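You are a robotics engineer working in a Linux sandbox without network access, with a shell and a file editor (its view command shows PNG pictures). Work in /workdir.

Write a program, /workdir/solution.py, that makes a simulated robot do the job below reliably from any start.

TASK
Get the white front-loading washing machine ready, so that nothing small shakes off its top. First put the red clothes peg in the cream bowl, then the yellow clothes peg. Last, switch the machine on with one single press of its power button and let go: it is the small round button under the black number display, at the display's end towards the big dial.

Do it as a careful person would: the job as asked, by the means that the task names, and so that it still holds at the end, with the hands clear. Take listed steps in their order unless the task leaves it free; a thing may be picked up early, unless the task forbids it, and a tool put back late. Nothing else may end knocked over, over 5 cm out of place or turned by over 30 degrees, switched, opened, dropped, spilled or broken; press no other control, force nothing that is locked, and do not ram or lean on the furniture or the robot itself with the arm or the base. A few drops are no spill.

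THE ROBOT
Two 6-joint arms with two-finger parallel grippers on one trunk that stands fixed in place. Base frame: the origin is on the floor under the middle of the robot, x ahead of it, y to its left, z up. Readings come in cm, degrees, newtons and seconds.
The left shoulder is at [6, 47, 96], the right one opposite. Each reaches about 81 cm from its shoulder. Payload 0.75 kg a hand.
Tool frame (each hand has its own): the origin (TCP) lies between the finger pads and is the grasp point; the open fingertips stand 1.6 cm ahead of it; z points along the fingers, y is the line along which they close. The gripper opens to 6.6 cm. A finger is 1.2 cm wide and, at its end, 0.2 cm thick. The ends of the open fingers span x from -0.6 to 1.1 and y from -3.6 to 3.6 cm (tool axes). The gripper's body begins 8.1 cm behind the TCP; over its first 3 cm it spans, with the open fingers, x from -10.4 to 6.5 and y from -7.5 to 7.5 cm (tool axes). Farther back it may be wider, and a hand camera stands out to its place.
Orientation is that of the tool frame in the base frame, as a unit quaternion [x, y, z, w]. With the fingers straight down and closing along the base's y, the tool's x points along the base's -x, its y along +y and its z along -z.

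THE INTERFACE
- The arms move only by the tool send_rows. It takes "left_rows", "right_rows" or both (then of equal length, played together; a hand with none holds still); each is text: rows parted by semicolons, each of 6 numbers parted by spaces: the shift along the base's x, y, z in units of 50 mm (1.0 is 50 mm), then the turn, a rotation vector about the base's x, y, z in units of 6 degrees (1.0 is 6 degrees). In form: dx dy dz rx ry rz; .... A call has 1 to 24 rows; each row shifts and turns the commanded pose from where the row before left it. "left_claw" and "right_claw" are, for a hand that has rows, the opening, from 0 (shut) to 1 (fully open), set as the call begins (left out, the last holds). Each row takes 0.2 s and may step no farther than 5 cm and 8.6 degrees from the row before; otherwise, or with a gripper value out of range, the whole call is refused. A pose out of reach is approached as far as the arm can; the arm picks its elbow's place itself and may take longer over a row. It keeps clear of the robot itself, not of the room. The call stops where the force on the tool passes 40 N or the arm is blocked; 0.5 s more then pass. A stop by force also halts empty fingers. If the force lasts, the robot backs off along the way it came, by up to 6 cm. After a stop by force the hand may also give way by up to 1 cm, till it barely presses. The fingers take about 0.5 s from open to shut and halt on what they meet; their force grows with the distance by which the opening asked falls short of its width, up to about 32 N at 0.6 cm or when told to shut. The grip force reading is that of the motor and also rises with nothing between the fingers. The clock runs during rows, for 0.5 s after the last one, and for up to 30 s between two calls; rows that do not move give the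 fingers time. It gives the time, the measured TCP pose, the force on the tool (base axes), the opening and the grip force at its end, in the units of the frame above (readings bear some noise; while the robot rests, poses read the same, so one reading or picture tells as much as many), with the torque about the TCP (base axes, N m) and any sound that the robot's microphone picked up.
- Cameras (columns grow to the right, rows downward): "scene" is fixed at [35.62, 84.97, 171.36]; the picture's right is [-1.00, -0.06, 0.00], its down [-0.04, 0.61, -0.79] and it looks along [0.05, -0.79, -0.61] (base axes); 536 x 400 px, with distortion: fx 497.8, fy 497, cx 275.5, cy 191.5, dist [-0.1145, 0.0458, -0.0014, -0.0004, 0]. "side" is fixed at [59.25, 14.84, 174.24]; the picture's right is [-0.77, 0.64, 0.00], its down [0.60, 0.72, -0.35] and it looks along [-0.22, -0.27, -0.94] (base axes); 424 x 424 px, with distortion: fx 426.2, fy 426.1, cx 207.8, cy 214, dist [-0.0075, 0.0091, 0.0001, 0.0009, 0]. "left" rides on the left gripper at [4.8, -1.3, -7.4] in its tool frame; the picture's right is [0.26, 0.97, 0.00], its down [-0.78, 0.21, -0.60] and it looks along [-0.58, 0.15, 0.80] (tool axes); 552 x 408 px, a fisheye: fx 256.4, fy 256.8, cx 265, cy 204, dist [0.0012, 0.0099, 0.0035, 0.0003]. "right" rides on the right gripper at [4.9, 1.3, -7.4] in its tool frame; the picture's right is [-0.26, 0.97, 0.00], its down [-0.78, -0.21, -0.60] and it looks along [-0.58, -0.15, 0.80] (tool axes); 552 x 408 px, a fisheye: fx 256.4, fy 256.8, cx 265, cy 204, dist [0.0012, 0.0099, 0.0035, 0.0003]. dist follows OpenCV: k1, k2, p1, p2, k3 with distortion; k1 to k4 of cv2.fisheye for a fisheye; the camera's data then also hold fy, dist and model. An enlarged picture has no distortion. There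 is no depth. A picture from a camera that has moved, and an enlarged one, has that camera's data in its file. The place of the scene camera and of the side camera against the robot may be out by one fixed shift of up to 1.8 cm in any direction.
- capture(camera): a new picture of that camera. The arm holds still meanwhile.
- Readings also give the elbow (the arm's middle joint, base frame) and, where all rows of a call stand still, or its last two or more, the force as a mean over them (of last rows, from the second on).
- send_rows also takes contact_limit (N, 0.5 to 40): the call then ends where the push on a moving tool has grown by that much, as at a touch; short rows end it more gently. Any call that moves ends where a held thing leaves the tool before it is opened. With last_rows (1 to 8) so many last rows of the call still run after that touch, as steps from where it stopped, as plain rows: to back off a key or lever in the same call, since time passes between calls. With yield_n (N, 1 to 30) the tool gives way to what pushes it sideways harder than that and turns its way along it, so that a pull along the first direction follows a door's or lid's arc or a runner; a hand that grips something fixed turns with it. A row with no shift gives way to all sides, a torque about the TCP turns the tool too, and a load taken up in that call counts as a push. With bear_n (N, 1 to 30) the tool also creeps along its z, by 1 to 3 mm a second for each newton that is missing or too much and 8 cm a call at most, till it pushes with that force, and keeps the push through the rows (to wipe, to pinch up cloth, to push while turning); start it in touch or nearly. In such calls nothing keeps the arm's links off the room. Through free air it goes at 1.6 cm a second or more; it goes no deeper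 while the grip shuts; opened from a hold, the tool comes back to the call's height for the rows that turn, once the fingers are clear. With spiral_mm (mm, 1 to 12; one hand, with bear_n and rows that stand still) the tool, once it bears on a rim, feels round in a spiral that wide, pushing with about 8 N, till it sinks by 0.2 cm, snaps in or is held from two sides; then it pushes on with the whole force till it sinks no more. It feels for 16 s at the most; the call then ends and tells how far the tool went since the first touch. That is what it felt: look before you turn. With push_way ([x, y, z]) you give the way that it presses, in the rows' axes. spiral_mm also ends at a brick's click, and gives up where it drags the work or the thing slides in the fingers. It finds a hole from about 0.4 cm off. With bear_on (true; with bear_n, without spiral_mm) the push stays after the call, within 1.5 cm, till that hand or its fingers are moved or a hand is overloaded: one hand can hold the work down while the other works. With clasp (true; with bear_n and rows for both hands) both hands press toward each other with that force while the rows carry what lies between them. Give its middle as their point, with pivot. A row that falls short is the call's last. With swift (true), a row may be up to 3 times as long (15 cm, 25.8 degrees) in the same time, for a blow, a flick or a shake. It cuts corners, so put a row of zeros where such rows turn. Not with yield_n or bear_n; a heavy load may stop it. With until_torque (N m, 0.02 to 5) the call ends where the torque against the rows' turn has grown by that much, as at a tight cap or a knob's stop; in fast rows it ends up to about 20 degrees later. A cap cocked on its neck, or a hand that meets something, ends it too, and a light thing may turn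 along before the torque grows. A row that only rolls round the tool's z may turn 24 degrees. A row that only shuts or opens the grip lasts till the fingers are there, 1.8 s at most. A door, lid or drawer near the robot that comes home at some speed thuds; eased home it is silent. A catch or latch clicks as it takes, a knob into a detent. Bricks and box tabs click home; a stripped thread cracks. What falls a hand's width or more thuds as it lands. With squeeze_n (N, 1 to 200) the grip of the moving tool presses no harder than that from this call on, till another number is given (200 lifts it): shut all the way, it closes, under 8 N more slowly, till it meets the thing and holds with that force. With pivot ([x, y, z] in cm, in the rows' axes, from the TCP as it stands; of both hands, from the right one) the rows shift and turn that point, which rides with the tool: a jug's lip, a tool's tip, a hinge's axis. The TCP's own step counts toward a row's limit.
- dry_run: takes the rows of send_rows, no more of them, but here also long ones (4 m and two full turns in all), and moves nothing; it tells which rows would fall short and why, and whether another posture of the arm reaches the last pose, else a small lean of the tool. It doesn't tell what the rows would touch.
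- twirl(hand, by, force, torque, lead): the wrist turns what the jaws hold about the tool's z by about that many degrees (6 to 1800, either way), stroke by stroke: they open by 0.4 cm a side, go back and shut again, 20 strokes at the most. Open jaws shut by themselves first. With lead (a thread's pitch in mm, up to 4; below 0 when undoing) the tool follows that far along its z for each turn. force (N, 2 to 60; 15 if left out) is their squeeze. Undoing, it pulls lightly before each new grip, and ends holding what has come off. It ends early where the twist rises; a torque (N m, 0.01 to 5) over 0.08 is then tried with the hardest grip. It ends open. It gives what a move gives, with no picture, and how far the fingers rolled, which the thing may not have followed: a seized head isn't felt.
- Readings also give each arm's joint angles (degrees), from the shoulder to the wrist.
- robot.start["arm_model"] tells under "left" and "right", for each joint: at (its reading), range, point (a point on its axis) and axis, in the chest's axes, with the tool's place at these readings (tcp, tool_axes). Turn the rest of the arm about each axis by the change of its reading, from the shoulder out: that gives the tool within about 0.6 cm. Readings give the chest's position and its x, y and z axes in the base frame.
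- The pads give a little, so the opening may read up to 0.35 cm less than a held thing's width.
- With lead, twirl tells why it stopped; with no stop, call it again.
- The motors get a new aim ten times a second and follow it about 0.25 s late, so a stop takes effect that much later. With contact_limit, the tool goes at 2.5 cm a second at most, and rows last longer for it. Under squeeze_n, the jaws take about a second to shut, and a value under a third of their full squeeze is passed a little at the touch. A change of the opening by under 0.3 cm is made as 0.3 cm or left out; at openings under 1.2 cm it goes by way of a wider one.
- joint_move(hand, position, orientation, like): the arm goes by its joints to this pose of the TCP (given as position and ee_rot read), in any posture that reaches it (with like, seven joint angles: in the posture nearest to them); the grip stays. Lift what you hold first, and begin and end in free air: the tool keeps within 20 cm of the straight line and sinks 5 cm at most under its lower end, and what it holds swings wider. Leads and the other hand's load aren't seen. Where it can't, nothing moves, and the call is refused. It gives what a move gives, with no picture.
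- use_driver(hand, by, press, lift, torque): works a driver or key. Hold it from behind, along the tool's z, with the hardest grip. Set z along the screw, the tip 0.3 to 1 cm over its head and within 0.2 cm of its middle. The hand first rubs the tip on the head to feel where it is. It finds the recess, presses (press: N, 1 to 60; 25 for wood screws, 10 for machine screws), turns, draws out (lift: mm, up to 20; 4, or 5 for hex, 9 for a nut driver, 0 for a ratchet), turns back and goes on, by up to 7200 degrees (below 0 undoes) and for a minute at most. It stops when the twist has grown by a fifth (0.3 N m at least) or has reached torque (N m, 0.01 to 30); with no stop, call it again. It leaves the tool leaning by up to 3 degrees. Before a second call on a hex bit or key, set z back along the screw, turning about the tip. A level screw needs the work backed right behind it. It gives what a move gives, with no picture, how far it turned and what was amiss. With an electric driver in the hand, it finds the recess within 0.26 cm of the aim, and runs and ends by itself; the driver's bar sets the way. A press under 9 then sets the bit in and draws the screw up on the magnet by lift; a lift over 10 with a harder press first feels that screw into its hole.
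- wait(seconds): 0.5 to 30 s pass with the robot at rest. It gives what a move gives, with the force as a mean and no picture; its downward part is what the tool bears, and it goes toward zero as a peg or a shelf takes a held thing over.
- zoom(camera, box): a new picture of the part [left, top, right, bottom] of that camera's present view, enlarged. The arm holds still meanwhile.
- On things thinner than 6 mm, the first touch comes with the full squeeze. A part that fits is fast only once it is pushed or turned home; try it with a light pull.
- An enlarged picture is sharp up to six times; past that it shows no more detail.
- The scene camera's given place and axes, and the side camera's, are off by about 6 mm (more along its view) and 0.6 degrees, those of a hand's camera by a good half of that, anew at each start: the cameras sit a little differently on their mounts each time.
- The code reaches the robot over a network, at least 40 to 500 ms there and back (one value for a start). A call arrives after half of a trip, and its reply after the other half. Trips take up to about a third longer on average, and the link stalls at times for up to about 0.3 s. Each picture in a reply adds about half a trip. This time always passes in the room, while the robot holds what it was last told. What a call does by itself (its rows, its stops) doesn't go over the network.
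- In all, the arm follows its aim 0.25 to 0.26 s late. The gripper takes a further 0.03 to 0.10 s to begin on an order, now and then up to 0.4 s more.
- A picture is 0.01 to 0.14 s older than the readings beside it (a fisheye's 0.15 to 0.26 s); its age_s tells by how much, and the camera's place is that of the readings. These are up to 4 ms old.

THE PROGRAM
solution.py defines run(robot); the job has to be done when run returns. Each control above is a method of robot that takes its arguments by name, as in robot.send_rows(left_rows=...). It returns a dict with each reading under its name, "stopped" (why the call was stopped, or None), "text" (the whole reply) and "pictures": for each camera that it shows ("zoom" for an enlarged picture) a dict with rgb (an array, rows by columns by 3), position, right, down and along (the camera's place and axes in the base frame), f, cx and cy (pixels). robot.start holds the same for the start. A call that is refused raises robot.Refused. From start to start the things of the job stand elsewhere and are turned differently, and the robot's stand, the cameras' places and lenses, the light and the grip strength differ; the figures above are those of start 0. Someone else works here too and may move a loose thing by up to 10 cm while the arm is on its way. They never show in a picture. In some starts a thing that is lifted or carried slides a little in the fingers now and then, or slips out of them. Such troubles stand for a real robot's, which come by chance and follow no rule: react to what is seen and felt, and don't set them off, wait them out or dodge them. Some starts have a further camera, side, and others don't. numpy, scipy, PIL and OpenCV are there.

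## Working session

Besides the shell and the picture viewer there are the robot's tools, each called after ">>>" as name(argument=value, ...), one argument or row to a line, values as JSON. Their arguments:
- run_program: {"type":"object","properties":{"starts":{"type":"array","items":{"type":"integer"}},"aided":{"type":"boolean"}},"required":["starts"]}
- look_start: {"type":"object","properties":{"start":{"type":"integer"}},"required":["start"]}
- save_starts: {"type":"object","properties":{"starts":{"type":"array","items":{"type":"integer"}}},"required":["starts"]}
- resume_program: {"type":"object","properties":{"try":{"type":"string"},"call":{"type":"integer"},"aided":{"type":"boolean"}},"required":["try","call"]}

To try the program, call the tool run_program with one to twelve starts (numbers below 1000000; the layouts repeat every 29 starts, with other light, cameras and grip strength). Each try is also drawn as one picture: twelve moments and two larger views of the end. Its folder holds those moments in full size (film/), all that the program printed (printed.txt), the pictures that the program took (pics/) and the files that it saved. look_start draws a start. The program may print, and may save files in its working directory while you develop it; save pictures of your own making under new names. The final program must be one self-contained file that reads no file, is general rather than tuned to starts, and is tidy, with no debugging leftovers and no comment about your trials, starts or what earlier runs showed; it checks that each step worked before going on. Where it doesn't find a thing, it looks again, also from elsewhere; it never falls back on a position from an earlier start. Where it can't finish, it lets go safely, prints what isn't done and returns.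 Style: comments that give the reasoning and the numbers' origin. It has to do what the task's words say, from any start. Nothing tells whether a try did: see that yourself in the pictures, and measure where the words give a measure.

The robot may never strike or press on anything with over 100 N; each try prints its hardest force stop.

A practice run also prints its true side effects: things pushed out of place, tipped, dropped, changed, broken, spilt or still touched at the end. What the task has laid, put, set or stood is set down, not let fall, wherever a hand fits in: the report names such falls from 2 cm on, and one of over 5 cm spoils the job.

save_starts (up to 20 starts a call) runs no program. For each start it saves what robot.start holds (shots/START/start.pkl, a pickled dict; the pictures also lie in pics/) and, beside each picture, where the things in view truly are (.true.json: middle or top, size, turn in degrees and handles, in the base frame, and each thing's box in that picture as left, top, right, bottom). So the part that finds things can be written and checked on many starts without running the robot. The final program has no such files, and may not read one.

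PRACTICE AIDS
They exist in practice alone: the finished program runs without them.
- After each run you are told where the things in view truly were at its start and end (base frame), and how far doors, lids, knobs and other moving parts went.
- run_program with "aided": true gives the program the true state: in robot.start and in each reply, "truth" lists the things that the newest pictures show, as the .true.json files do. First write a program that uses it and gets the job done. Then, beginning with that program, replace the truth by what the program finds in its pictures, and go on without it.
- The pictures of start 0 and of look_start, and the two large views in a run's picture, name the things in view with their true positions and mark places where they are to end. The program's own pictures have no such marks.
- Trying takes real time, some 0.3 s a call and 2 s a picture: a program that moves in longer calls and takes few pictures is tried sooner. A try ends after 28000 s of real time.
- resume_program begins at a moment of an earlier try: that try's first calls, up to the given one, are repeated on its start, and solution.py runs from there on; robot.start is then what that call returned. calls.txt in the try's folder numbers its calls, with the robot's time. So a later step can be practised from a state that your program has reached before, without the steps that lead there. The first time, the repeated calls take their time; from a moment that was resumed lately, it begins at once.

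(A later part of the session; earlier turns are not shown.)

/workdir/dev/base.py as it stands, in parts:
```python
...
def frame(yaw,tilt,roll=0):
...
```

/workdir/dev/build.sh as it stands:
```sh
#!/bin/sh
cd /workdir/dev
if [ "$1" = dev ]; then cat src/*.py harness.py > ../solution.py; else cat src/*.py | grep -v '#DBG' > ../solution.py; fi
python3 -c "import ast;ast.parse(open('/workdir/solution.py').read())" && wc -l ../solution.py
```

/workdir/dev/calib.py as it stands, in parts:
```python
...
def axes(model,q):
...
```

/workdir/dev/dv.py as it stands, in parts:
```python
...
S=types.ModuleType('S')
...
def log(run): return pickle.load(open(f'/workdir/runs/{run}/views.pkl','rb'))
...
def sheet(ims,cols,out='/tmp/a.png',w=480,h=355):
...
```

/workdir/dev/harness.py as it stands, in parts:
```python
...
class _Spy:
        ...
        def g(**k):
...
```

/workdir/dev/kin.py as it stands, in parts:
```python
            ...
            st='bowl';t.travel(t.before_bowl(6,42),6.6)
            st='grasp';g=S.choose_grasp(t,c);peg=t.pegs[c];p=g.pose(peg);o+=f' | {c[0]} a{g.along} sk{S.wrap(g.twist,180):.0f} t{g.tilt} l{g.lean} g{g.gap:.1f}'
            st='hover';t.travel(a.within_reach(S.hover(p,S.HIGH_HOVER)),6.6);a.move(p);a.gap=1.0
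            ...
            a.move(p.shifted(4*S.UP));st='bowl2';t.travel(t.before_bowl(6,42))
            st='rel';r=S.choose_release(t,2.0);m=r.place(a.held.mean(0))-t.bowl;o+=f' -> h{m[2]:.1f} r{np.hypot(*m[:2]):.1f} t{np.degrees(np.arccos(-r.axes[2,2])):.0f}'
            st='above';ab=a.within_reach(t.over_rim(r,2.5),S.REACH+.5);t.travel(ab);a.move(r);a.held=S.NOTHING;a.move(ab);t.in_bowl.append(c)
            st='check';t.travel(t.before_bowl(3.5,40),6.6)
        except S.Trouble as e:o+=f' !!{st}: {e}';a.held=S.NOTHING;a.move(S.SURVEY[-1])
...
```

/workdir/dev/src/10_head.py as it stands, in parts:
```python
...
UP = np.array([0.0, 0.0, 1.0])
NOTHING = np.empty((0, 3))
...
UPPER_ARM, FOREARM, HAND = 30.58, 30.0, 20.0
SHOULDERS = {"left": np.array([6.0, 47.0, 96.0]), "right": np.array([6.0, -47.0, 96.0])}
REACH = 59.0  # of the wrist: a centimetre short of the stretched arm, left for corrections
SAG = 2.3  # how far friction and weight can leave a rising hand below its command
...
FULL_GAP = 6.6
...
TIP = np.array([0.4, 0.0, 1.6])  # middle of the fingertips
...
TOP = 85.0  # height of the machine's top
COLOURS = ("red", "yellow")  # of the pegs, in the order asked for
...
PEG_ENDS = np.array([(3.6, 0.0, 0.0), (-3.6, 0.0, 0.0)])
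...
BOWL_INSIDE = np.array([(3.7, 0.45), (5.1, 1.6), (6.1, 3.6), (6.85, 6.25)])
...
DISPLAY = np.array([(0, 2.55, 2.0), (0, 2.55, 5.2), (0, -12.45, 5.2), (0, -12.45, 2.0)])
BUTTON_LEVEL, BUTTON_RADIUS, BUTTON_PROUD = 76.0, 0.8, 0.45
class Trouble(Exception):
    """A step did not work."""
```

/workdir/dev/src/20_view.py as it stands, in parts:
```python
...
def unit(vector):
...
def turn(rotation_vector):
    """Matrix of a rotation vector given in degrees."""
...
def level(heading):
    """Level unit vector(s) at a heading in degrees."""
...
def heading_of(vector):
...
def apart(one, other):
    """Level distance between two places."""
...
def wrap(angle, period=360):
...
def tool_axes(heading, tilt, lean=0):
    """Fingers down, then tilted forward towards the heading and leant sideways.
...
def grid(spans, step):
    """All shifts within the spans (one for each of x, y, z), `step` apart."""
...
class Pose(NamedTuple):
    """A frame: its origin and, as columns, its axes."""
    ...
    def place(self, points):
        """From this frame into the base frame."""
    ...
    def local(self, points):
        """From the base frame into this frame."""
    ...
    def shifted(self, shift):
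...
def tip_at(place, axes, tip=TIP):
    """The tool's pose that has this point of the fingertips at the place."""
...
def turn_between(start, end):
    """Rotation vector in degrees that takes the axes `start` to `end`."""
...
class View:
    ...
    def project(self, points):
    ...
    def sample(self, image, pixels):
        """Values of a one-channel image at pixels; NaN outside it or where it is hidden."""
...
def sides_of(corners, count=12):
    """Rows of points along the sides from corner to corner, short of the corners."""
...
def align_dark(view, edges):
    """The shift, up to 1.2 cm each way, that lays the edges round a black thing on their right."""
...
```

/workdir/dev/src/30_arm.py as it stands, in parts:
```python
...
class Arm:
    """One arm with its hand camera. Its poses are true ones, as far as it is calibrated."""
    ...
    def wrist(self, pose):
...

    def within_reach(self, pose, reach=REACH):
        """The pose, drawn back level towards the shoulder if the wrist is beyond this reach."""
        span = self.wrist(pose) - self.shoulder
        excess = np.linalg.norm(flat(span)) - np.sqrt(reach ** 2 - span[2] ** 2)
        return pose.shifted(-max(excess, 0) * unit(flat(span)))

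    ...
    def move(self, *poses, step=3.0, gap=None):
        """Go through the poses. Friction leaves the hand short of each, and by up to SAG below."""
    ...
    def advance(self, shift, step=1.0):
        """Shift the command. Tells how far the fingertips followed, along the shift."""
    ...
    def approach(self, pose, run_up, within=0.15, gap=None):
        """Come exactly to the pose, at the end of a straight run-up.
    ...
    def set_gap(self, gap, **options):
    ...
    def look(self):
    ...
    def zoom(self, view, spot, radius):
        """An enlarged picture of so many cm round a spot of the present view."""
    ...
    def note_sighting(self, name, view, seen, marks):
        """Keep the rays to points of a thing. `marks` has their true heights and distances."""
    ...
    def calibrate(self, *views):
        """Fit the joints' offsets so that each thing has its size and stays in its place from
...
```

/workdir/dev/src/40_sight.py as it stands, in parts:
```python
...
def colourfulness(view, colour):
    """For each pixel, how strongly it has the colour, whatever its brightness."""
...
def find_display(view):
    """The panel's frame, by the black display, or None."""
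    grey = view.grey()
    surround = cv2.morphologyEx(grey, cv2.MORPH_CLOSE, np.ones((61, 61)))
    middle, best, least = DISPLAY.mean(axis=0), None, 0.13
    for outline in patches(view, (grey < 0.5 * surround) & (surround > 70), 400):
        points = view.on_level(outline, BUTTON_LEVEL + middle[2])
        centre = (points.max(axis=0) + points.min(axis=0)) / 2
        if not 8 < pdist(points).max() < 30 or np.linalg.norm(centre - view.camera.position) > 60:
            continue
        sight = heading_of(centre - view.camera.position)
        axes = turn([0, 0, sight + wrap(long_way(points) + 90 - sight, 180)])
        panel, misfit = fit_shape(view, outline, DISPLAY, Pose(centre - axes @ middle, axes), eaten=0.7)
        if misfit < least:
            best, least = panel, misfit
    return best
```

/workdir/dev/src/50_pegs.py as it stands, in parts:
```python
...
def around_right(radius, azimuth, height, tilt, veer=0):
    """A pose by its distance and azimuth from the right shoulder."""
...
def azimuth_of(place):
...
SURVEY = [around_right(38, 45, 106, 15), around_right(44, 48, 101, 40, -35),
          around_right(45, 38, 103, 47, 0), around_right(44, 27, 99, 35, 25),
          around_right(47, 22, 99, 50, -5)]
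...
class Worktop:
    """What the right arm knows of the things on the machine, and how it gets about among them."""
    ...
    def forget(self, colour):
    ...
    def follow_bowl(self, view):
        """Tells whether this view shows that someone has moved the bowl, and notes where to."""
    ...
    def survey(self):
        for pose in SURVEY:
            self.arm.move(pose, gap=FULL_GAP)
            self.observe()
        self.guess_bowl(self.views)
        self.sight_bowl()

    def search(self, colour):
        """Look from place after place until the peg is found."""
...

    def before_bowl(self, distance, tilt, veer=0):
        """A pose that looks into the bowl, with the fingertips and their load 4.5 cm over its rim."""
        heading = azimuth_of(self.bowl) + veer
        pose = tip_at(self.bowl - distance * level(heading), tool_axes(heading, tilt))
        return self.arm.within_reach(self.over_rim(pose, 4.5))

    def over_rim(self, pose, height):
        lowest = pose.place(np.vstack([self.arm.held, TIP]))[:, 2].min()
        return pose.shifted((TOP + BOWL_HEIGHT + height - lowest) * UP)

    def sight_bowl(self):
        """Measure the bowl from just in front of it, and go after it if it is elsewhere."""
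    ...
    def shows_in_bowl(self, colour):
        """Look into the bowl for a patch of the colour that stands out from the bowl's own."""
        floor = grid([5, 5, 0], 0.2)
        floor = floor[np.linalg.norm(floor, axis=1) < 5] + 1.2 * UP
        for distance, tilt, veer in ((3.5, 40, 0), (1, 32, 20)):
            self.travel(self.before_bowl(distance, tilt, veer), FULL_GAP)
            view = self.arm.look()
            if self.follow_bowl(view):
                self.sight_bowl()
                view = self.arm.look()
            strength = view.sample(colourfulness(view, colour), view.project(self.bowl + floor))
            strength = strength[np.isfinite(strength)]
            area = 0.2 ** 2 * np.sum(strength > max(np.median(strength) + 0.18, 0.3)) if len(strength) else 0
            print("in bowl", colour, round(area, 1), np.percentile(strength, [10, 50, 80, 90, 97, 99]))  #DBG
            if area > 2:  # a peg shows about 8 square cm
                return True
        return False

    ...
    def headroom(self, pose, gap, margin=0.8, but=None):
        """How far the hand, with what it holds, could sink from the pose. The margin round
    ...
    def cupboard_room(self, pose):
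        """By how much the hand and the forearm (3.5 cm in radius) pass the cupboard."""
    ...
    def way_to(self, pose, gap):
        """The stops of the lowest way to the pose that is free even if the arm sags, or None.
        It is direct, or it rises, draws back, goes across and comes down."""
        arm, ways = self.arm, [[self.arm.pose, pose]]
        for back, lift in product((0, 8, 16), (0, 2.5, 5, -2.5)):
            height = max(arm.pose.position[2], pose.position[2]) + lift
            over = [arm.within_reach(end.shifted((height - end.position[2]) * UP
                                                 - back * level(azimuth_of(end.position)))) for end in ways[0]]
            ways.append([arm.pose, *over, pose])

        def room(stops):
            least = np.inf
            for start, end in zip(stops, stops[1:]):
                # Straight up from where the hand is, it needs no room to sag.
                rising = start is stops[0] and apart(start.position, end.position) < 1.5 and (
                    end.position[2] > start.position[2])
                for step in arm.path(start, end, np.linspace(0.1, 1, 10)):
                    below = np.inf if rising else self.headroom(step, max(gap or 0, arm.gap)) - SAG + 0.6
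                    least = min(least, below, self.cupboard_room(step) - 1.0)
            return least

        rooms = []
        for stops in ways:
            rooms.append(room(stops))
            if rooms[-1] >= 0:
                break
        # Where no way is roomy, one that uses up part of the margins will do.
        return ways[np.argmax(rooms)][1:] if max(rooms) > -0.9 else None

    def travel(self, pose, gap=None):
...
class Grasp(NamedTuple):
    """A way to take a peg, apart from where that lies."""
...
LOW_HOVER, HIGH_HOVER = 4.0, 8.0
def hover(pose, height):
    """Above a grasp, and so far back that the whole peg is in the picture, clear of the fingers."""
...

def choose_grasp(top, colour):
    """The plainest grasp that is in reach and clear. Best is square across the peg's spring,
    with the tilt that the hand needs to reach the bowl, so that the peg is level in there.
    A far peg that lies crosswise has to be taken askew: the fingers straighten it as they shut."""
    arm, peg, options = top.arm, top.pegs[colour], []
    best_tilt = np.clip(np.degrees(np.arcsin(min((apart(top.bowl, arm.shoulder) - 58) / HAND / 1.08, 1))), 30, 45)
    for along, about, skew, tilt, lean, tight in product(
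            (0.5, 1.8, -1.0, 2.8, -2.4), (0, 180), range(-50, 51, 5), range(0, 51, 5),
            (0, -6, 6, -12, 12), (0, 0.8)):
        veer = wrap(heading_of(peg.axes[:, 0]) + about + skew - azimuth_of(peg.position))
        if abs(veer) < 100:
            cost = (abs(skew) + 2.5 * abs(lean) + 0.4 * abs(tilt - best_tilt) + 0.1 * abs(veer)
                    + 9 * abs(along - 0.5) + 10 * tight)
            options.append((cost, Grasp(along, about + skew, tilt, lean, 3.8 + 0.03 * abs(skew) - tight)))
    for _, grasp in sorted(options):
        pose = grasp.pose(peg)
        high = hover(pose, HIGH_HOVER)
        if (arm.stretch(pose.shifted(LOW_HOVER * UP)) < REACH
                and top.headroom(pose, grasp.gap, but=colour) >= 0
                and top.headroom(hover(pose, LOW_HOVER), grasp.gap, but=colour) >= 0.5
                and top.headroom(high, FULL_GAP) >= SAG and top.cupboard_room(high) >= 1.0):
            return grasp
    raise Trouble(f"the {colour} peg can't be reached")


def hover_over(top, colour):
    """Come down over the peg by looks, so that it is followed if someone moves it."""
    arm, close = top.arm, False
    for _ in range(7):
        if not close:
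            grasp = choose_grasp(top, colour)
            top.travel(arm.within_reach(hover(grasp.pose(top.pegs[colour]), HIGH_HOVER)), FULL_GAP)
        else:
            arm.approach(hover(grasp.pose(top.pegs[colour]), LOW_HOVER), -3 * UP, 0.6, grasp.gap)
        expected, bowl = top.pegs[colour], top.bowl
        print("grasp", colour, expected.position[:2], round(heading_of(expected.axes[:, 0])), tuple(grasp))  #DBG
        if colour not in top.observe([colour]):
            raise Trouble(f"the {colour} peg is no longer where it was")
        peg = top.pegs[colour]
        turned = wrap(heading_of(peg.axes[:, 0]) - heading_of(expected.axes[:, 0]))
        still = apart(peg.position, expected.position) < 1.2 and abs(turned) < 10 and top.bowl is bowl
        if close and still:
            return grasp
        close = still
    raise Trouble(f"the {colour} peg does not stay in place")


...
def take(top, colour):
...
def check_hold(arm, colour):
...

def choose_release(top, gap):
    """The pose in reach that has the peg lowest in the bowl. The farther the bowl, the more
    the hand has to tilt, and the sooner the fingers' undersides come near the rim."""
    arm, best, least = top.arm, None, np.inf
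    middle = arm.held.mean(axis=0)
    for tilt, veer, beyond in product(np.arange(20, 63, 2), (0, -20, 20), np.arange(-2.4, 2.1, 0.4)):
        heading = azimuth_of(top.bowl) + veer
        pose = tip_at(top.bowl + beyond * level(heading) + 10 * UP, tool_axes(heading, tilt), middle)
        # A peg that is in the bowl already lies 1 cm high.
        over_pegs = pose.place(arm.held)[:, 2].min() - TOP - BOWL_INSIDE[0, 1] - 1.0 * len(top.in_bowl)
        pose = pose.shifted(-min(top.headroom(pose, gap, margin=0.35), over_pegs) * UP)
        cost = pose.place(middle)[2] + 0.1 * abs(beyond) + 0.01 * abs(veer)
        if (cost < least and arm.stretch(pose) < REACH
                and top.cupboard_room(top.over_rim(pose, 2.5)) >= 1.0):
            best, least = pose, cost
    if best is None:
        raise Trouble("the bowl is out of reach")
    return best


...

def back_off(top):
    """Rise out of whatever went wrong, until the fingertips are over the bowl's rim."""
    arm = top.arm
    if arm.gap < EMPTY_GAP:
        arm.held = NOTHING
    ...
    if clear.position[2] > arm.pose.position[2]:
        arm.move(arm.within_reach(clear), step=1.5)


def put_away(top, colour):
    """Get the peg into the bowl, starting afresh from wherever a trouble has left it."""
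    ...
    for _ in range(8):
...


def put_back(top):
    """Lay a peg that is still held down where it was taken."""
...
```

```bash
cd /workdir/dev
cat > ed.py <<'E'
def sub(p,a,b):
    p='/workdir/dev/src/'+p;s=open(p).read();assert s.count(a)==1,(p,a,s.count(a));open(p,'w').write(s.replace(a,b))
def between(p,a,b,new):
    p='/workdir/dev/src/'+p;s=open(p).read();i=s.index(a);j=s.index(b,i) if b else len(s);open(p,'w').write(s[:i]+new+s[j:])
E
python3 - <<'E'
from ed import *
between('10_head.py','REACH = 59.0','SAG =','''# How far the wrist is sent from the shoulder. With the elbow nearly straight, the joints'
# friction reads as 35 N at the first of these and as the 40 N that stop a move at the second.
EASY_REACH, FULL_REACH = 57.5, 59.0
''')
sub('30_arm.py','reach=REACH','reach=EASY_REACH')
between('50_pegs.py','    def before_bowl(','    def over_rim','''    def before_bowl(self, distance, tilt, veer=0, reach=EASY_REACH):
        """A pose that looks into the bowl, with the fingertips and their load 4.5 cm over its rim."""
        heading = azimuth_of(self.bowl) + veer
        pose = tip_at(self.bowl - distance * level(heading), tool_axes(heading, tilt))
        return self.arm.within_reach(self.over_rim(pose, 4.5), reach)

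''')
sub('50_pegs.py','''        for distance, tilt, veer in ((3.5, 40, 0), (1, 32, 20)):
            self.travel(self.before_bowl(distance, tilt, veer), FULL_GAP)
''','''        for look in ((3.5, 42), (1, 36, 15, FULL_REACH)):
            self.travel(self.before_bowl(*look), FULL_GAP)
''')
sub('50_pegs.py','''            over = [arm.within_reach(end.shifted((height - end.position[2]) * UP
                                                 - back * level(azimuth_of(end.position)))) for end in ways[0]]
''','''            over = [end.shifted((height - end.position[2]) * UP - back * level(azimuth_of(end.position)))
                    for end in ways[0]]
            over = [arm.within_reach(stop, max(EASY_REACH, arm.stretch(end))) for stop, end in zip(over, ways[0])]
''')
between('50_pegs.py','def choose_grasp(','def hover_over','''def fall_from(grasp, tilt):
    """About how far the peg is over the bowl's floor when the hand is as low in the bowl as it
    gets with this tilt. The fingers' undersides meet the rim 1 cm sooner for each 5.5 degrees
    over 34, but a peg that was taken with less tilt then hangs down with its near end."""
    ahead = grasp.along * np.sign(np.cos(np.radians(grasp.twist)))
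    hang = np.max(np.sin(np.radians(tilt - grasp.tilt)) * (ahead + PEG_ENDS[:, 0]))
    return (tilt - 34) / 5.5 - hang


def choose_grasp(top, colour):
    """The plainest grasp that is in reach, is clear, and lets the peg be set down in the bowl.
    Best is square across the spring; squeezing the tail opens the peg. A far peg that lies
    crosswise has to be taken askew: the fingers straighten it as they shut."""
    arm, peg, options = top.arm, top.pegs[colour], []
    beyond = (apart(top.bowl, arm.shoulder) - EASY_REACH) / (HAND + TIP[2])
    bowl_tilt = np.degrees(np.arcsin(np.clip(beyond, 0.5, 1)))
    for (along, dislike), about, skew, tilt, lean, tight in product(
            ((0.5, 0), (1.6, 6), (2.6, 16), (-1.0, 50), (-2.4, 70)), (0, 180), range(-50, 51, 5),
            range(0, 51, 5), (0, -6, 6, -12, 12), (0, 0.8)):
        veer = wrap(heading_of(peg.axes[:, 0]) + about + skew - azimuth_of(peg.position))
        if abs(veer) < 100:
            grasp = Grasp(along, about + skew, tilt, lean, 3.8 + 0.03 * abs(skew) - tight)
            cost = (dislike + abs(skew) + 2.5 * abs(lean) + 10 * tight + 0.15 * abs(tilt - 30)
                    + 0.1 * abs(veer) + 14 * max(fall_from(grasp, bowl_tilt) - 0.8, 0))
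            options.append((cost, grasp))
    best, least = None, np.inf
    for cost, grasp in sorted(options):
        if cost >= least:
            break
        pose = grasp.pose(peg)
        stretch, high = arm.stretch(pose.shifted(LOW_HOVER * UP)), hover(pose, HIGH_HOVER)
        cost += 8 * max(stretch - EASY_REACH, 0)
        if (cost < least and stretch < FULL_REACH + 0.3
                and top.headroom(pose, grasp.gap, but=colour) >= 0
                and top.headroom(hover(pose, LOW_HOVER), grasp.gap, but=colour) >= 0.5
                and top.headroom(high, FULL_GAP) >= SAG and top.cupboard_room(high) >= 1.0):
            best, least = grasp, cost
    if best is None:
        raise Trouble(f"the {colour} peg can't be reached")
    return best


''')
between('50_pegs.py','def choose_release(','def back_off','''RELEASE_GAP = 2.4  # lets the peg's tail through


def choose_release(top):
    """The pose in reach that has the peg lowest in the bowl. The farther the bowl, the more
    the hand has to tilt, and the sooner the fingers' undersides come near the rim."""
    arm, best, least = top.arm, None, np.inf
    middle = arm.held.mean(axis=0)
    floor = TOP + BOWL_INSIDE[0, 1] + 1.0 * len(top.in_bowl)  # a peg in there lies 1 cm high
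    for tilt, veer, beyond in product(np.arange(20, 67, 2), (0, -20, 20), np.arange(-2.4, 2.1, 0.4)):
        heading = azimuth_of(top.bowl) + veer
        pose = tip_at(top.bowl + beyond * level(heading) + 10 * UP, tool_axes(heading, tilt), middle)
        height = pose.place(arm.held)[:, 2].min() - floor
        sink = min(top.headroom(pose, RELEASE_GAP, margin=0.4), height)
        pose = pose.shifted(-sink * UP)
        cost = (max(height - sink, 0.5) - 0.3 * sink + 0.1 * abs(beyond) + 0.01 * abs(veer)
                + 0.35 * max(arm.stretch(pose) - EASY_REACH, 0))
        if (cost < least and arm.stretch(pose) < FULL_REACH
                and top.cupboard_room(top.over_rim(pose, 2.5)) >= 1.0):
            best, least = pose, cost
    if best is None:
        raise Trouble("the bowl is out of reach")
    return best


def set_down(top, colour):
    arm = top.arm
    top.sight_bowl()
    check_hold(arm, colour)
    pose = choose_release(top)
    print("release", pose.place(arm.held.mean(axis=0)) - top.bowl, "low", round(pose.place(arm.held)[:, 2].min() - TOP, 1), "tilt", round(np.degrees(np.arccos(-pose.axes[2, 2]))), round(arm.stretch(pose), 1))  #DBG
    reach = max(arm.stretch(pose), EASY_REACH)
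    above = arm.within_reach(top.over_rim(pose, 2.5), reach)
    top.travel(above)
    if top.follow_bowl(arm.look()):
        raise Trouble("the bowl has been moved")
    # This run-up goes round the shoulder, and so does not stretch the arm further.
    span = arm.wrist(pose) - arm.shoulder
    down = unit(np.cross(np.cross(UP, span), span))
    arm.approach(pose.shifted(-2 * down), 3 * down, 0.2)
    arm.advance(((pose.position - arm.pose.position) @ down) * down)
    print("   at", arm.pose.place(TIP) - pose.place(TIP))  #DBG
    check_hold(arm, colour)
    arm.set_gap(RELEASE_GAP)
    arm.held = NOTHING
    arm.move(arm.within_reach(top.over_rim(pose, 2.5 + SAG), reach), step=1.5)


''')
sub('50_pegs.py','arm.move(arm.within_reach(clear), step=1.5)','arm.move(arm.within_reach(clear, FULL_REACH), step=1.5)')
p='/workdir/dev/kin.py';s=open(p).read()
s=s.replace("choose_release(t,2.0)","choose_release(t)").replace("S.REACH+.5","max(a.stretch(r),S.EASY_REACH)").replace("-> h{m[2]:.1f} r","s{a.stretch(p):.1f} -> FALL{r.place(a.held)[:,2].min()-85.45:.1f} s{a.stretch(r):.1f} h{m[2]:.1f} r").replace("before_bowl(3.5,40)","before_bowl(3.5,42)").replace("a{g.along} sk","a{g.along}/{g.twist//90*0+round(g.twist/180)} sk")
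open(p,'w').write(s)
E
python3 kin.py
```

```text
0 R71 | r a0.5/0 sk0 t30 l0 g3.8 s41.6 -> FALL0.9 s58.7 h2.7 r0.8 t44 | y a0.5/0 sk0 t30 l0 g3.8 s54.1 -> FALL1.4 s57.6 h3.5 r0.8 t48 (1.5s)
1 R76 | r a0.5/1 sk0 t0 l0 g3.8 s56.2 -> FALL2.3 s58.8 h6.0 r0.4 t54 | y a0.5/0 sk0 t35 l0 g3.8 s57.3 -> FALL2.7 s58.9 h5.3 r1.2 t64 (1.5s)
2 R73 | r a0.5/0 sk0 t20 l0 g3.8 s50.1 -> FALL1.2 s58.7 h4.1 r1.2 t54 | y a0.5/1 sk0 t40 l0 g3.8 s56.0 -> FALL2.7 s58.7 h4.5 r2.0 t54 (1.5s)
3 R74 | r a0.5/0 sk0 t20 l0 g3.8 s46.6 -> FALL1.2 s58.9 h4.1 r1.2 t54 | y a0.5/1 sk15 t40 l0 g4.2 s56.7 -> FALL2.7 s58.9 h4.5 r2.0 t54 (1.5s)
4 R68 | r a0.5/0 sk0 t30 l0 g3.8 s42.4 -> FALL0.4 s57.3 h1.8 r0.4 t36 | y a0.5/0 sk-30 t50 l0 g4.7 s53.2 -> FALL1.1 s56.4 h2.8 r0.0 t38 (1.6s)
5 R71 | r a0.5/1 sk0 t30 l0 g3.8 s40.2 -> FALL1.4 s58.1 h3.4 r2.0 t48 (0.7s)
6 R72 | r a0.5/1 sk0 t25 l0 g3.8 s46.5 -> FALL1.5 s58.8 h3.8 r1.6 t48 | y a0.5/0 sk5 t30 l0 g3.9 s56.8 -> FALL1.4 s58.3 h3.7 r1.2 t52 (1.4s)
7 R65 | r a0.5/0 sk0 t30 l0 g3.8 s49.9 -> FALL0.6 s57.4 h1.6 r0.0 t28 | y a0.5/1 sk0 t20 l0 g3.8 s54.0 -> FALL1.0 s57.2 h2.3 r0.0 t26 (1.5s)
8 R71 | r a0.5/1 sk0 t30 l0 g3.8 s42.4 -> FALL1.4 s57.9 h3.4 r2.0 t48 | y a0.5/1 sk10 t50 l0 g4.1 s57.0 -> FALL1.6 s59.0 h3.1 r1.2 t42 (1.4s)
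9 R72 | y a0.5/0 sk0 t50 l0 g3.8 s54.2 -> FALL2.6 s59.0 h3.7 r0.8 t48 (0.7s)
10 R73 | r a0.5/1 sk0 t20 l0 g3.8 s52.9 -> FALL1.6 s58.6 h4.4 r2.0 t52 | y a0.5/1 sk-20 t40 l0 g4.4 s57.0 -> FALL2.5 s58.8 h4.1 r1.6 t50 (1.5s)
11 R71 | r a0.5/0 sk0 t30 l0 g3.8 s56.4 -> FALL0.9 s58.2 h2.7 r0.8 t44 | y a0.5/1 sk-40 t35 l-12 g5.0 s56.4 -> FALL1.6 s57.7 h3.2 r1.2 t44 (1.9s)
12 R72 | r a0.5/1 sk0 t25 l0 g3.8 s45.5 -> FALL1.2 s58.9 h3.5 r2.0 t48 | y a-1.0/0 sk0 t50 l0 g3.8 s58.8 -> FALL2.6 s58.7 h3.8 r1.6 t46 (1.7s)
13 R70 | r a0.5/0 sk0 t30 l0 g3.8 s42.8 -> FALL0.9 s57.9 h2.7 r0.8 t44 | y a0.5/0 sk0 t45 l0 g3.8 s56.8 -> FALL1.4 s58.8 h2.7 r0.4 t40 (1.4s)
14 R71 | r a0.5/0 sk0 t10 l0 g3.8 s46.3 -> FALL0.3 s57.7 h3.4 r0.8 t48 | y a0.5/1 sk0 t30 l0 g3.8 s52.5 -> FALL1.4 s58.0 h3.4 r2.0 t48 (1.6s)
15 R75 | r a0.5/1 sk0 t0 l0 g3.8 s56.1 -> FALL1.9 s58.8 h5.5 r0.8 t54 | y a0.5/1 sk15 t45 l0 g4.2 s56.7 -> FALL3.2 s58.9 h5.0 r2.0 t58 (1.4s)
16 R68 | r a0.5/0 sk0 t15 l0 g3.8 s44.5 -> FALL0.3 s57.3 h2.5 r0.0 t36 | y a0.5/0 sk0 t40 l0 g3.8 s55.6 -> FALL1.0 s57.1 h2.1 r0.4 t38 (1.6s)
17 R75 | r a0.5/1 sk0 t5 l0 g3.8 s56.4 -> FALL1.9 s59.0 h5.6 r2.0 t60 | y a0.5/0 sk-5 t30 l0 g3.9 s56.9 -> FALL2.2 s58.9 h4.8 r1.2 t60 (1.4s)
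18 R74 | r a0.5/1 sk0 t15 l0 g3.8 s55.0 -> FALL1.6 s58.7 h4.7 r2.0 t54 | y a0.5/1 sk10 t40 l0 g4.1 s56.8 -> FALL2.7 s58.7 h4.5 r2.0 t54 (1.4s)
19 R68 | r a0.5/0 sk0 t30 l0 g3.8 s37.5 -> FALL0.4 s58.0 h1.8 r0.4 t36 | y a1.6/1 sk-40 t50 l0 g5.0 s57.7 -> FALL1.2 s57.3 h3.2 r0.0 t32 (1.7s)
20 R72 | r a0.5/1 sk0 t25 l0 g3.8 s49.3 -> FALL1.5 s58.7 h3.8 r1.6 t48 | y a1.6/1 sk-5 t50 l0 g3.9 s56.3 -> FALL2.7 s58.7 h4.3 r0.0 t40 (1.4s)
21 R66 | r a0.5/1 sk0 t25 l0 g3.8 s51.8 -> FALL0.6 s57.2 h1.8 r0.4 t28 | y a0.5/0 sk0 t50 l0 g3.8 s56.5 -> FALL1.1 s54.6 h2.8 r0.0 t38 (1.3s)
22 R74 | r a0.5/0 sk0 t15 l0 g3.8 s52.1 -> FALL1.1 s58.8 h4.3 r1.2 t56 | y a0.5/0 sk50 t50 l0 g5.3 s58.3 -> FALL3.3 s58.7 h4.6 r0.8 t56 (1.6s)
23 R71 | r a0.5/1 sk0 t30 l0 g3.8 s40.3 -> FALL1.4 s57.4 h3.4 r2.0 t48 | y a0.5/0 sk0 t30 l0 g3.8 s55.3 -> FALL1.4 s57.2 h3.5 r0.8 t48 (1.3s)
24 R75 | r a0.5/0 sk0 t10 l0 g3.8 s49.6 -> FALL1.3 s58.8 h4.8 r1.2 t60 | y a0.5/0 sk5 t35 l0 g3.9 s56.9 -> FALL2.6 s58.6 h5.1 r1.2 t62 (1.3s)
25 R73 | r a0.5/0 sk0 t25 l0 g3.8 s47.9 -> FALL1.2 s58.9 h3.6 r0.8 t50 | y a0.5/1 sk40 t50 l0 g5.0 s57.1 -> FALL3.0 s58.8 h3.9 r1.6 t50 (1.4s)
26 R71 | r a0.5/1 sk0 t30 l0 g3.8 s43.4 -> FALL1.4 s57.4 h3.4 r2.0 t48 | y a0.5/1 sk0 t50 l0 g3.8 s57.4 -> FALL1.6 s58.7 h3.1 r0.8 t40 (1.4s)
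27 R68 | r a0.5/0 sk0 t30 l0 g3.8 s37.1 -> FALL0.4 s57.2 h1.8 r0.4 t36 | y a0.5/1 sk0 t30 l0 g3.8 s48.1 -> FALL1.0 s57.3 h2.2 r0.8 t34 (1.3s)
28 R63 | r a0.5/0 sk0 t30 l0 g3.8 s36.9 -> FALL0.3 s56.5 h1.6 r0.4 t24 | y a0.5/1 sk0 t30 l0 g3.8 s46.0 -> FALL1.0 s55.3 h2.2 r0.0 t26 (1.3s)
```

```bash
cd /workdir/dev; python3 - <<'E'
from dv import *
ims=[]
for r in ('010_start14','010_start4','010_start7'):
    L=log(r);print(r,[(l['side'],l['n'],l['pic'].get('model')) for l in L][-6:])
    for l in (L[-7],L[-6],L[-2],L[-1]): ims.append(cv2.imdecode(l['pic']['rgb'],cv2.IMREAD_UNCHANGED))
sheet(ims,4,w=420,h=310)
E
cat ../runs/010_start7/printed.txt | cut -c1-150
```

```text
010_start14 [('left', 12, None), ('left', 21, 'fisheye'), ('left', 22, None), ('left', 25, 'fisheye'), ('left', 26, 'fisheye'), ('left', 27, None)]
010_start4 [('left', 12, None), ('left', 22, 'fisheye'), ('left', 23, None), ('left', 26, 'fisheye'), ('left', 27, 'fisheye'), ('left', 28, None)]
010_start7 [('left', 12, None), ('left', 20, 'fisheye'), ('left', 21, None), ('left', 24, 'fisheye'), ('left', 25, 'fisheye'), ('left', 26, None)]
panel [38.76 -1.36 75.51] [ -2.93  -0.28 -40.44] [-0.   -0.23 -0.24  1.14 -0.49  0.34]
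panel [39.74 -0.87 75.84] [ -1.85  -0.53 -40.55] [ 0.   -0.29 -0.32  2.19  0.22  0.12]
panel [40.67 -0.92 75.8 ] [ -2.06  -1.34 -44.73] [ 0.    0.1  -0.21  4.4  -0.23  1.04]
panel [40.56 -0.74 75.88] [ -1.68  -0.68 -44.22] [-0.    0.17 -0.26  4.42 -0.24  0.91]
shift [0.05 0.44 0.3 ]
0.03 [-0.99  0.11 -0.15] [-17.96   5.26   9.2 ]
  CALL 17 None | ['heard: click'] ["left joints allow a turn about the tool's z of", 'heard', 'pictures']
0.12 [-0.88  0.1  -0.18] [-18.89   4.35   8.7 ]
0.19 [-0.75  0.12 -0.17] [-26.23   5.87  13.  ]
0.37 [-0.72  0.12 -0.17] [-34.13   7.53  16.8 ]
calls 26 views 11
```

View /tmp/a.png

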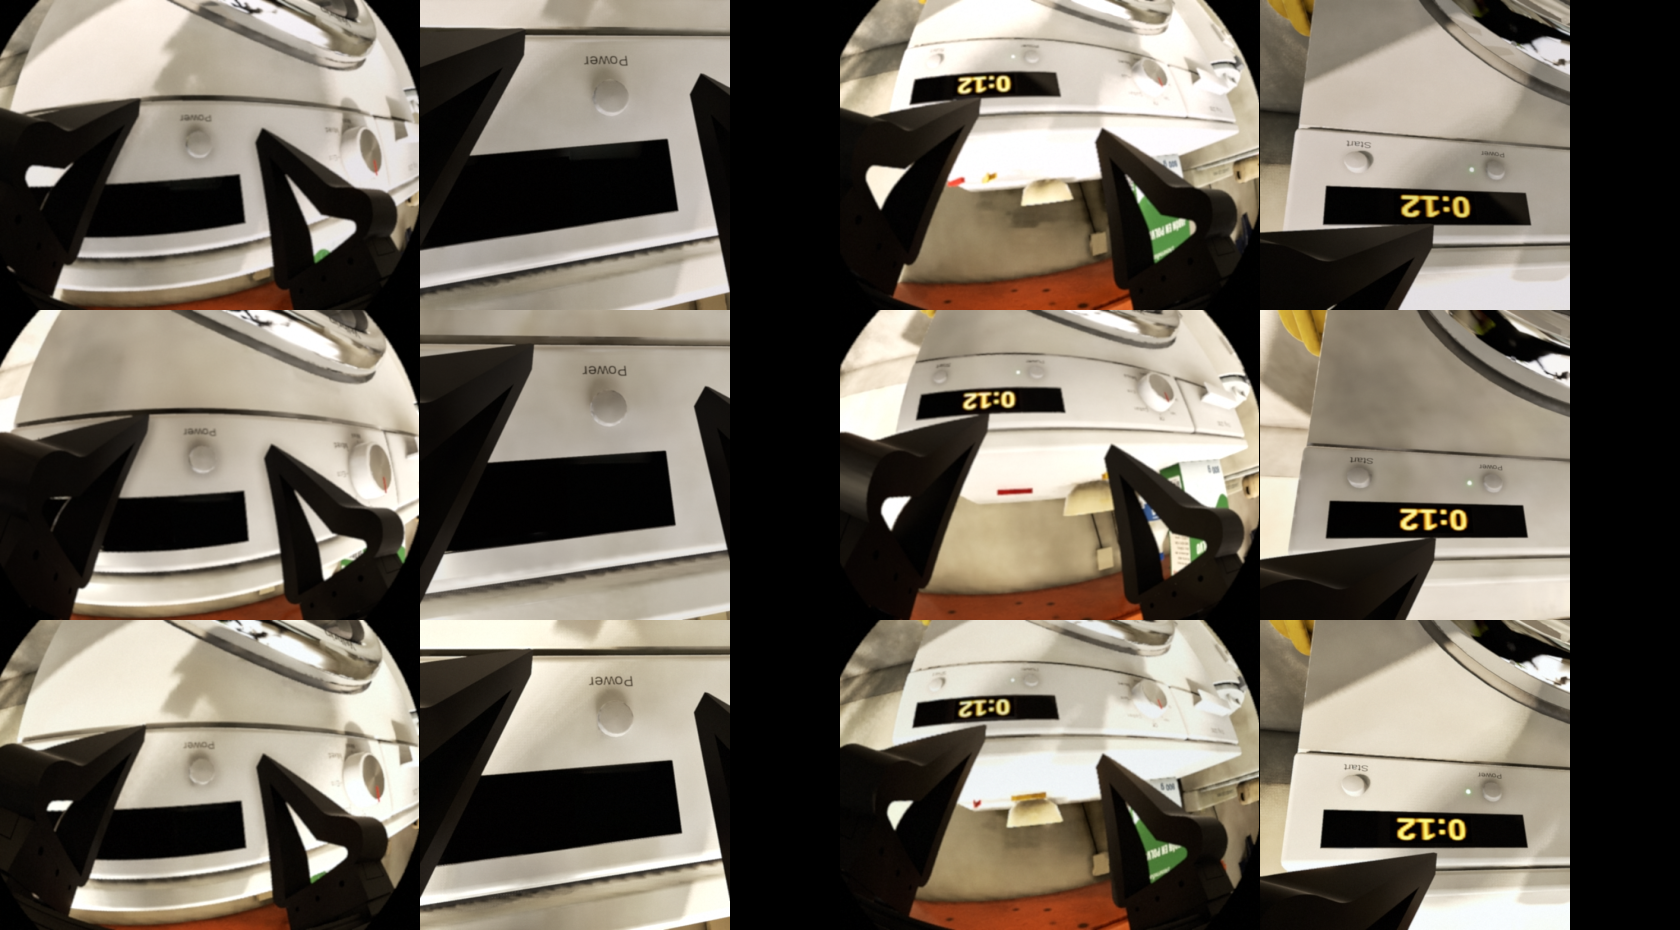

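```bash
cd /workdir/dev; cat > src/60_button.py <<'E'
# ---------------------------------------------------------------- the power button

PRESSER = np.array([-0.1, 0.0, 1.6])  # the corner of the shut fingertips that leads
# Looks at the machine's front from over the gap between it and the robot's stand.
PANEL_SEARCH = [Pose(np.array(place, float), tool_axes(heading, tilt)) for place, heading, tilt in (
    ((24, 13, 101), -40, 44), ((27, 10, 98), -50, 38), ((22, 5, 100), -30, 48), ((30, 18, 100), -55, 48))]


def facing(panel, place, veer=17, tilt=42):
    """The pose that has the presser at a place of the panel's frame. The fingers' rail runs
    along the panel, and the tilt keeps the camera off the door and the forearm off the stand."""
    inward = panel.axes[:, 0]
    fingers = tool_axes(heading_of(inward) + veer, tilt)[:, 2]
    across = unit(np.cross(inward, fingers))
    axes = np.column_stack([np.cross(across, fingers), across, fingers])
    return tip_at(panel.place(np.array(place, float)), axes, PRESSER)


def sight_panel(arm):
    """Look, calibrate on the display, and tell the panel's frame, or None."""
    view = arm.look()
    panel = find_display(view)
    if panel is None:
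        return None
    corners = view.project(panel.place(DISPLAY))
    arm.note_sighting("display", view, panel.place(DISPLAY), DISPLAY + BUTTON_LEVEL * UP)
    arm.calibrate(view)
    panel = find_display(view) or panel
    print("panel", panel.position, turn_between(np.eye(3), panel.axes), arm.offsets)  #DBG
    return Pose(panel.position, turn([0, 0, heading_of(panel.axes[:, 1]) - 90]))


def find_panel(arm):
    """Find the display, and come nearer by looks that have to bear the find out."""
    for pose in PANEL_SEARCH:
        arm.move(pose, gap=FULL_GAP)
        panel, confirmed = sight_panel(arm), 0
        if panel is None:
            continue
        for look in (((-12, -3, 20), -8, 38), ((-8, 4, 15), 10, 45), ((-4, -2, 12), 17, 42)):
            arm.move(facing(panel, *look))
            again = sight_panel(arm)
            confirmed += again is not None
            panel = again or panel
        if confirmed >= 2:
            return panel
    raise Trouble("the machine's display was not found")


def press(arm, panel):
    """Aim by the display's near end, then push in small steps until the button clicks."""
    inward = panel.axes[:, 0]
    arm.approach(facing(panel, (-2.4, 0, -0.2)), 3 * inward, 0.3)
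    close = arm.zoom(arm.look(), panel.place(np.array([0, -1, 2.0])), 6)
    shift = align_dark(close, sides_of(panel.place(DISPLAY[[0, 1, 2, 3, 0]]), 30))
    print("shift", shift @ panel.axes)  #DBG
    panel = panel.shifted(shift)
    arm.set_gap(0, squeeze_n=10)
    # The fingertips are flat and slant, so their leading corner goes a little under the middle.
    arm.approach(facing(panel, (-1.8, 0, -0.2)), 3 * inward)
    lost = 0  # the soft arm pushes with about 35 N for each cm that it falls short
    while not arm.clicks and lost < 0.6 and panel.local(arm.pose.place(PRESSER))[0] < 0.8:
        lost = max(0, lost + 0.18 - arm.advance(0.2 * inward))
    print("   pressed", arm.clicks, round(lost, 2), panel.local(arm.pose.place(PRESSER)), np.array(arm.reply["left_force"]) @ panel.axes)  #DBG


def shows_digits(arm, panel):
    """Whether the yellow digits in the middle of the display are lit."""
    middle = panel.place(DISPLAY.mean(axis=0) + grid([0, 3.0, 1.0], 0.1))
    for place in ((-6, -2, 15), (-9, -6, 18)):
        arm.move(facing(panel, place), gap=FULL_GAP)
        view = arm.zoom(arm.look(), middle.mean(axis=0), 9)
        share = np.mean(view.sample(colourfulness(view, "yellow"), view.project(middle)) > 0.35)
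        print("lit", round(share, 2))  #DBG
        if share > 0.06:  # lit digits cover about a third
            return True
    return False


def switch_on(arm):
    """Press until there has been one click, and never again: a second would switch it off."""
    for _ in range(3):
        panel = find_panel(arm)
        try:
            press(arm, panel)
        except Trouble as trouble:
            print(f"The press ended early, since {trouble}.")
        arm.move(facing(panel, (-4.5, 0, 0)), step=1.5)
        lit = shows_digits(arm, panel)
        arm.move(PANEL_SEARCH[0])
        if lit:
            return
        if arm.clicks:
            raise Trouble("the power button clicked, but the display stays dark")
    raise Trouble("the power button did not click")


E
sed -i '/^    corners = view.project(panel.place(DISPLAY))$/d' src/60_button.py
cat > src/90_run.py <<'E'
# ---------------------------------------------------------------- the job

def persist(step, tries):
    """Run a step, which is told the number of the attempt, until it ends without trouble."""
    for attempt in range(tries):
        try:
            return step(attempt)
        except Trouble as trouble:
            if attempt == tries - 1:
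                raise
            print(f"Trying again, since {trouble}.")


def make_ready(left, right):
    """Take the left arm out of the way, and the right one to the open side of the cupboard."""
    left.move(Pose(np.array([28.0, 30.0, 106.0]), tool_axes(-40, 20)))
    azimuth = azimuth_of(right.pose.position)
    if azimuth < 25:  # only when folded in this far does the arm swing past the cupboard's corner
        right.move(around_right(35, azimuth, 96, 45), around_right(35, 45, 96, 45))


def withdraw(top):
    """Lay down what the right hand still holds, and take it off the machine."""
    back_off(top)
    if len(top.arm.held):
        put_back(top)
    top.travel(around_right(36, 25, 97, 40), FULL_GAP)


def run(robot):
    left, right = Arm(robot, "left"), Arm(robot, "right")
    top = Worktop(right)
    not_done = [f"the {colour} peg is not in the bowl" for colour in COLOURS] + ["the machine is not on"]
    try:
        make_ready(left, right)
        persist(lambda _: top.survey(), 2)
        try:
            for colour in COLOURS:
                persist(lambda attempt: put_away(top, colour, attempt), 8)
                top.in_bowl.append(colour)
                not_done.pop(0)
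        finally:
            persist(lambda _: withdraw(top), 3)
        switch_on(left)
        print("Both pegs are in the bowl, and the machine is on.")
    except (Trouble, robot.Refused) as trouble:
        print(f"Stopped, since {trouble}. Not done: {'; '.join(not_done)}.")
E
python3 - <<'E'
from ed import *
between('50_pegs.py','def put_away(','def put_back','''def put_away(top, colour, attempt):
    """Get the peg into the bowl. Later attempts begin by finding out where it has got to."""
    arm = top.arm
    if attempt:
        top.forget(colour)
        back_off(top)
        if not len(arm.held) and top.shows_in_bowl(colour):
            return
    if not len(arm.held):
        if colour not in top.pegs:
            top.search(colour)
        take(top, colour)
    set_down(top, colour)
    if not top.shows_in_bowl(colour):
        raise Trouble(f"the {colour} peg does not show in the bowl")


''')
sub('40_sight.py','        if misfit < least:\n            best, least = panel, misfit','        if misfit < least and abs(panel.position[2] - BUTTON_LEVEL) < 5:\n            best, least = panel, misfit')
sub('50_pegs.py','''        for pose in SURVEY:
            self.arm.move(pose, gap=FULL_GAP)
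''','''        for pose in SURVEY:
            (self.arm.move if self.bowl is None else self.travel)(pose, gap=FULL_GAP)
''')
E
./build.sh dev
```

```text
1216 ../solution.py
```

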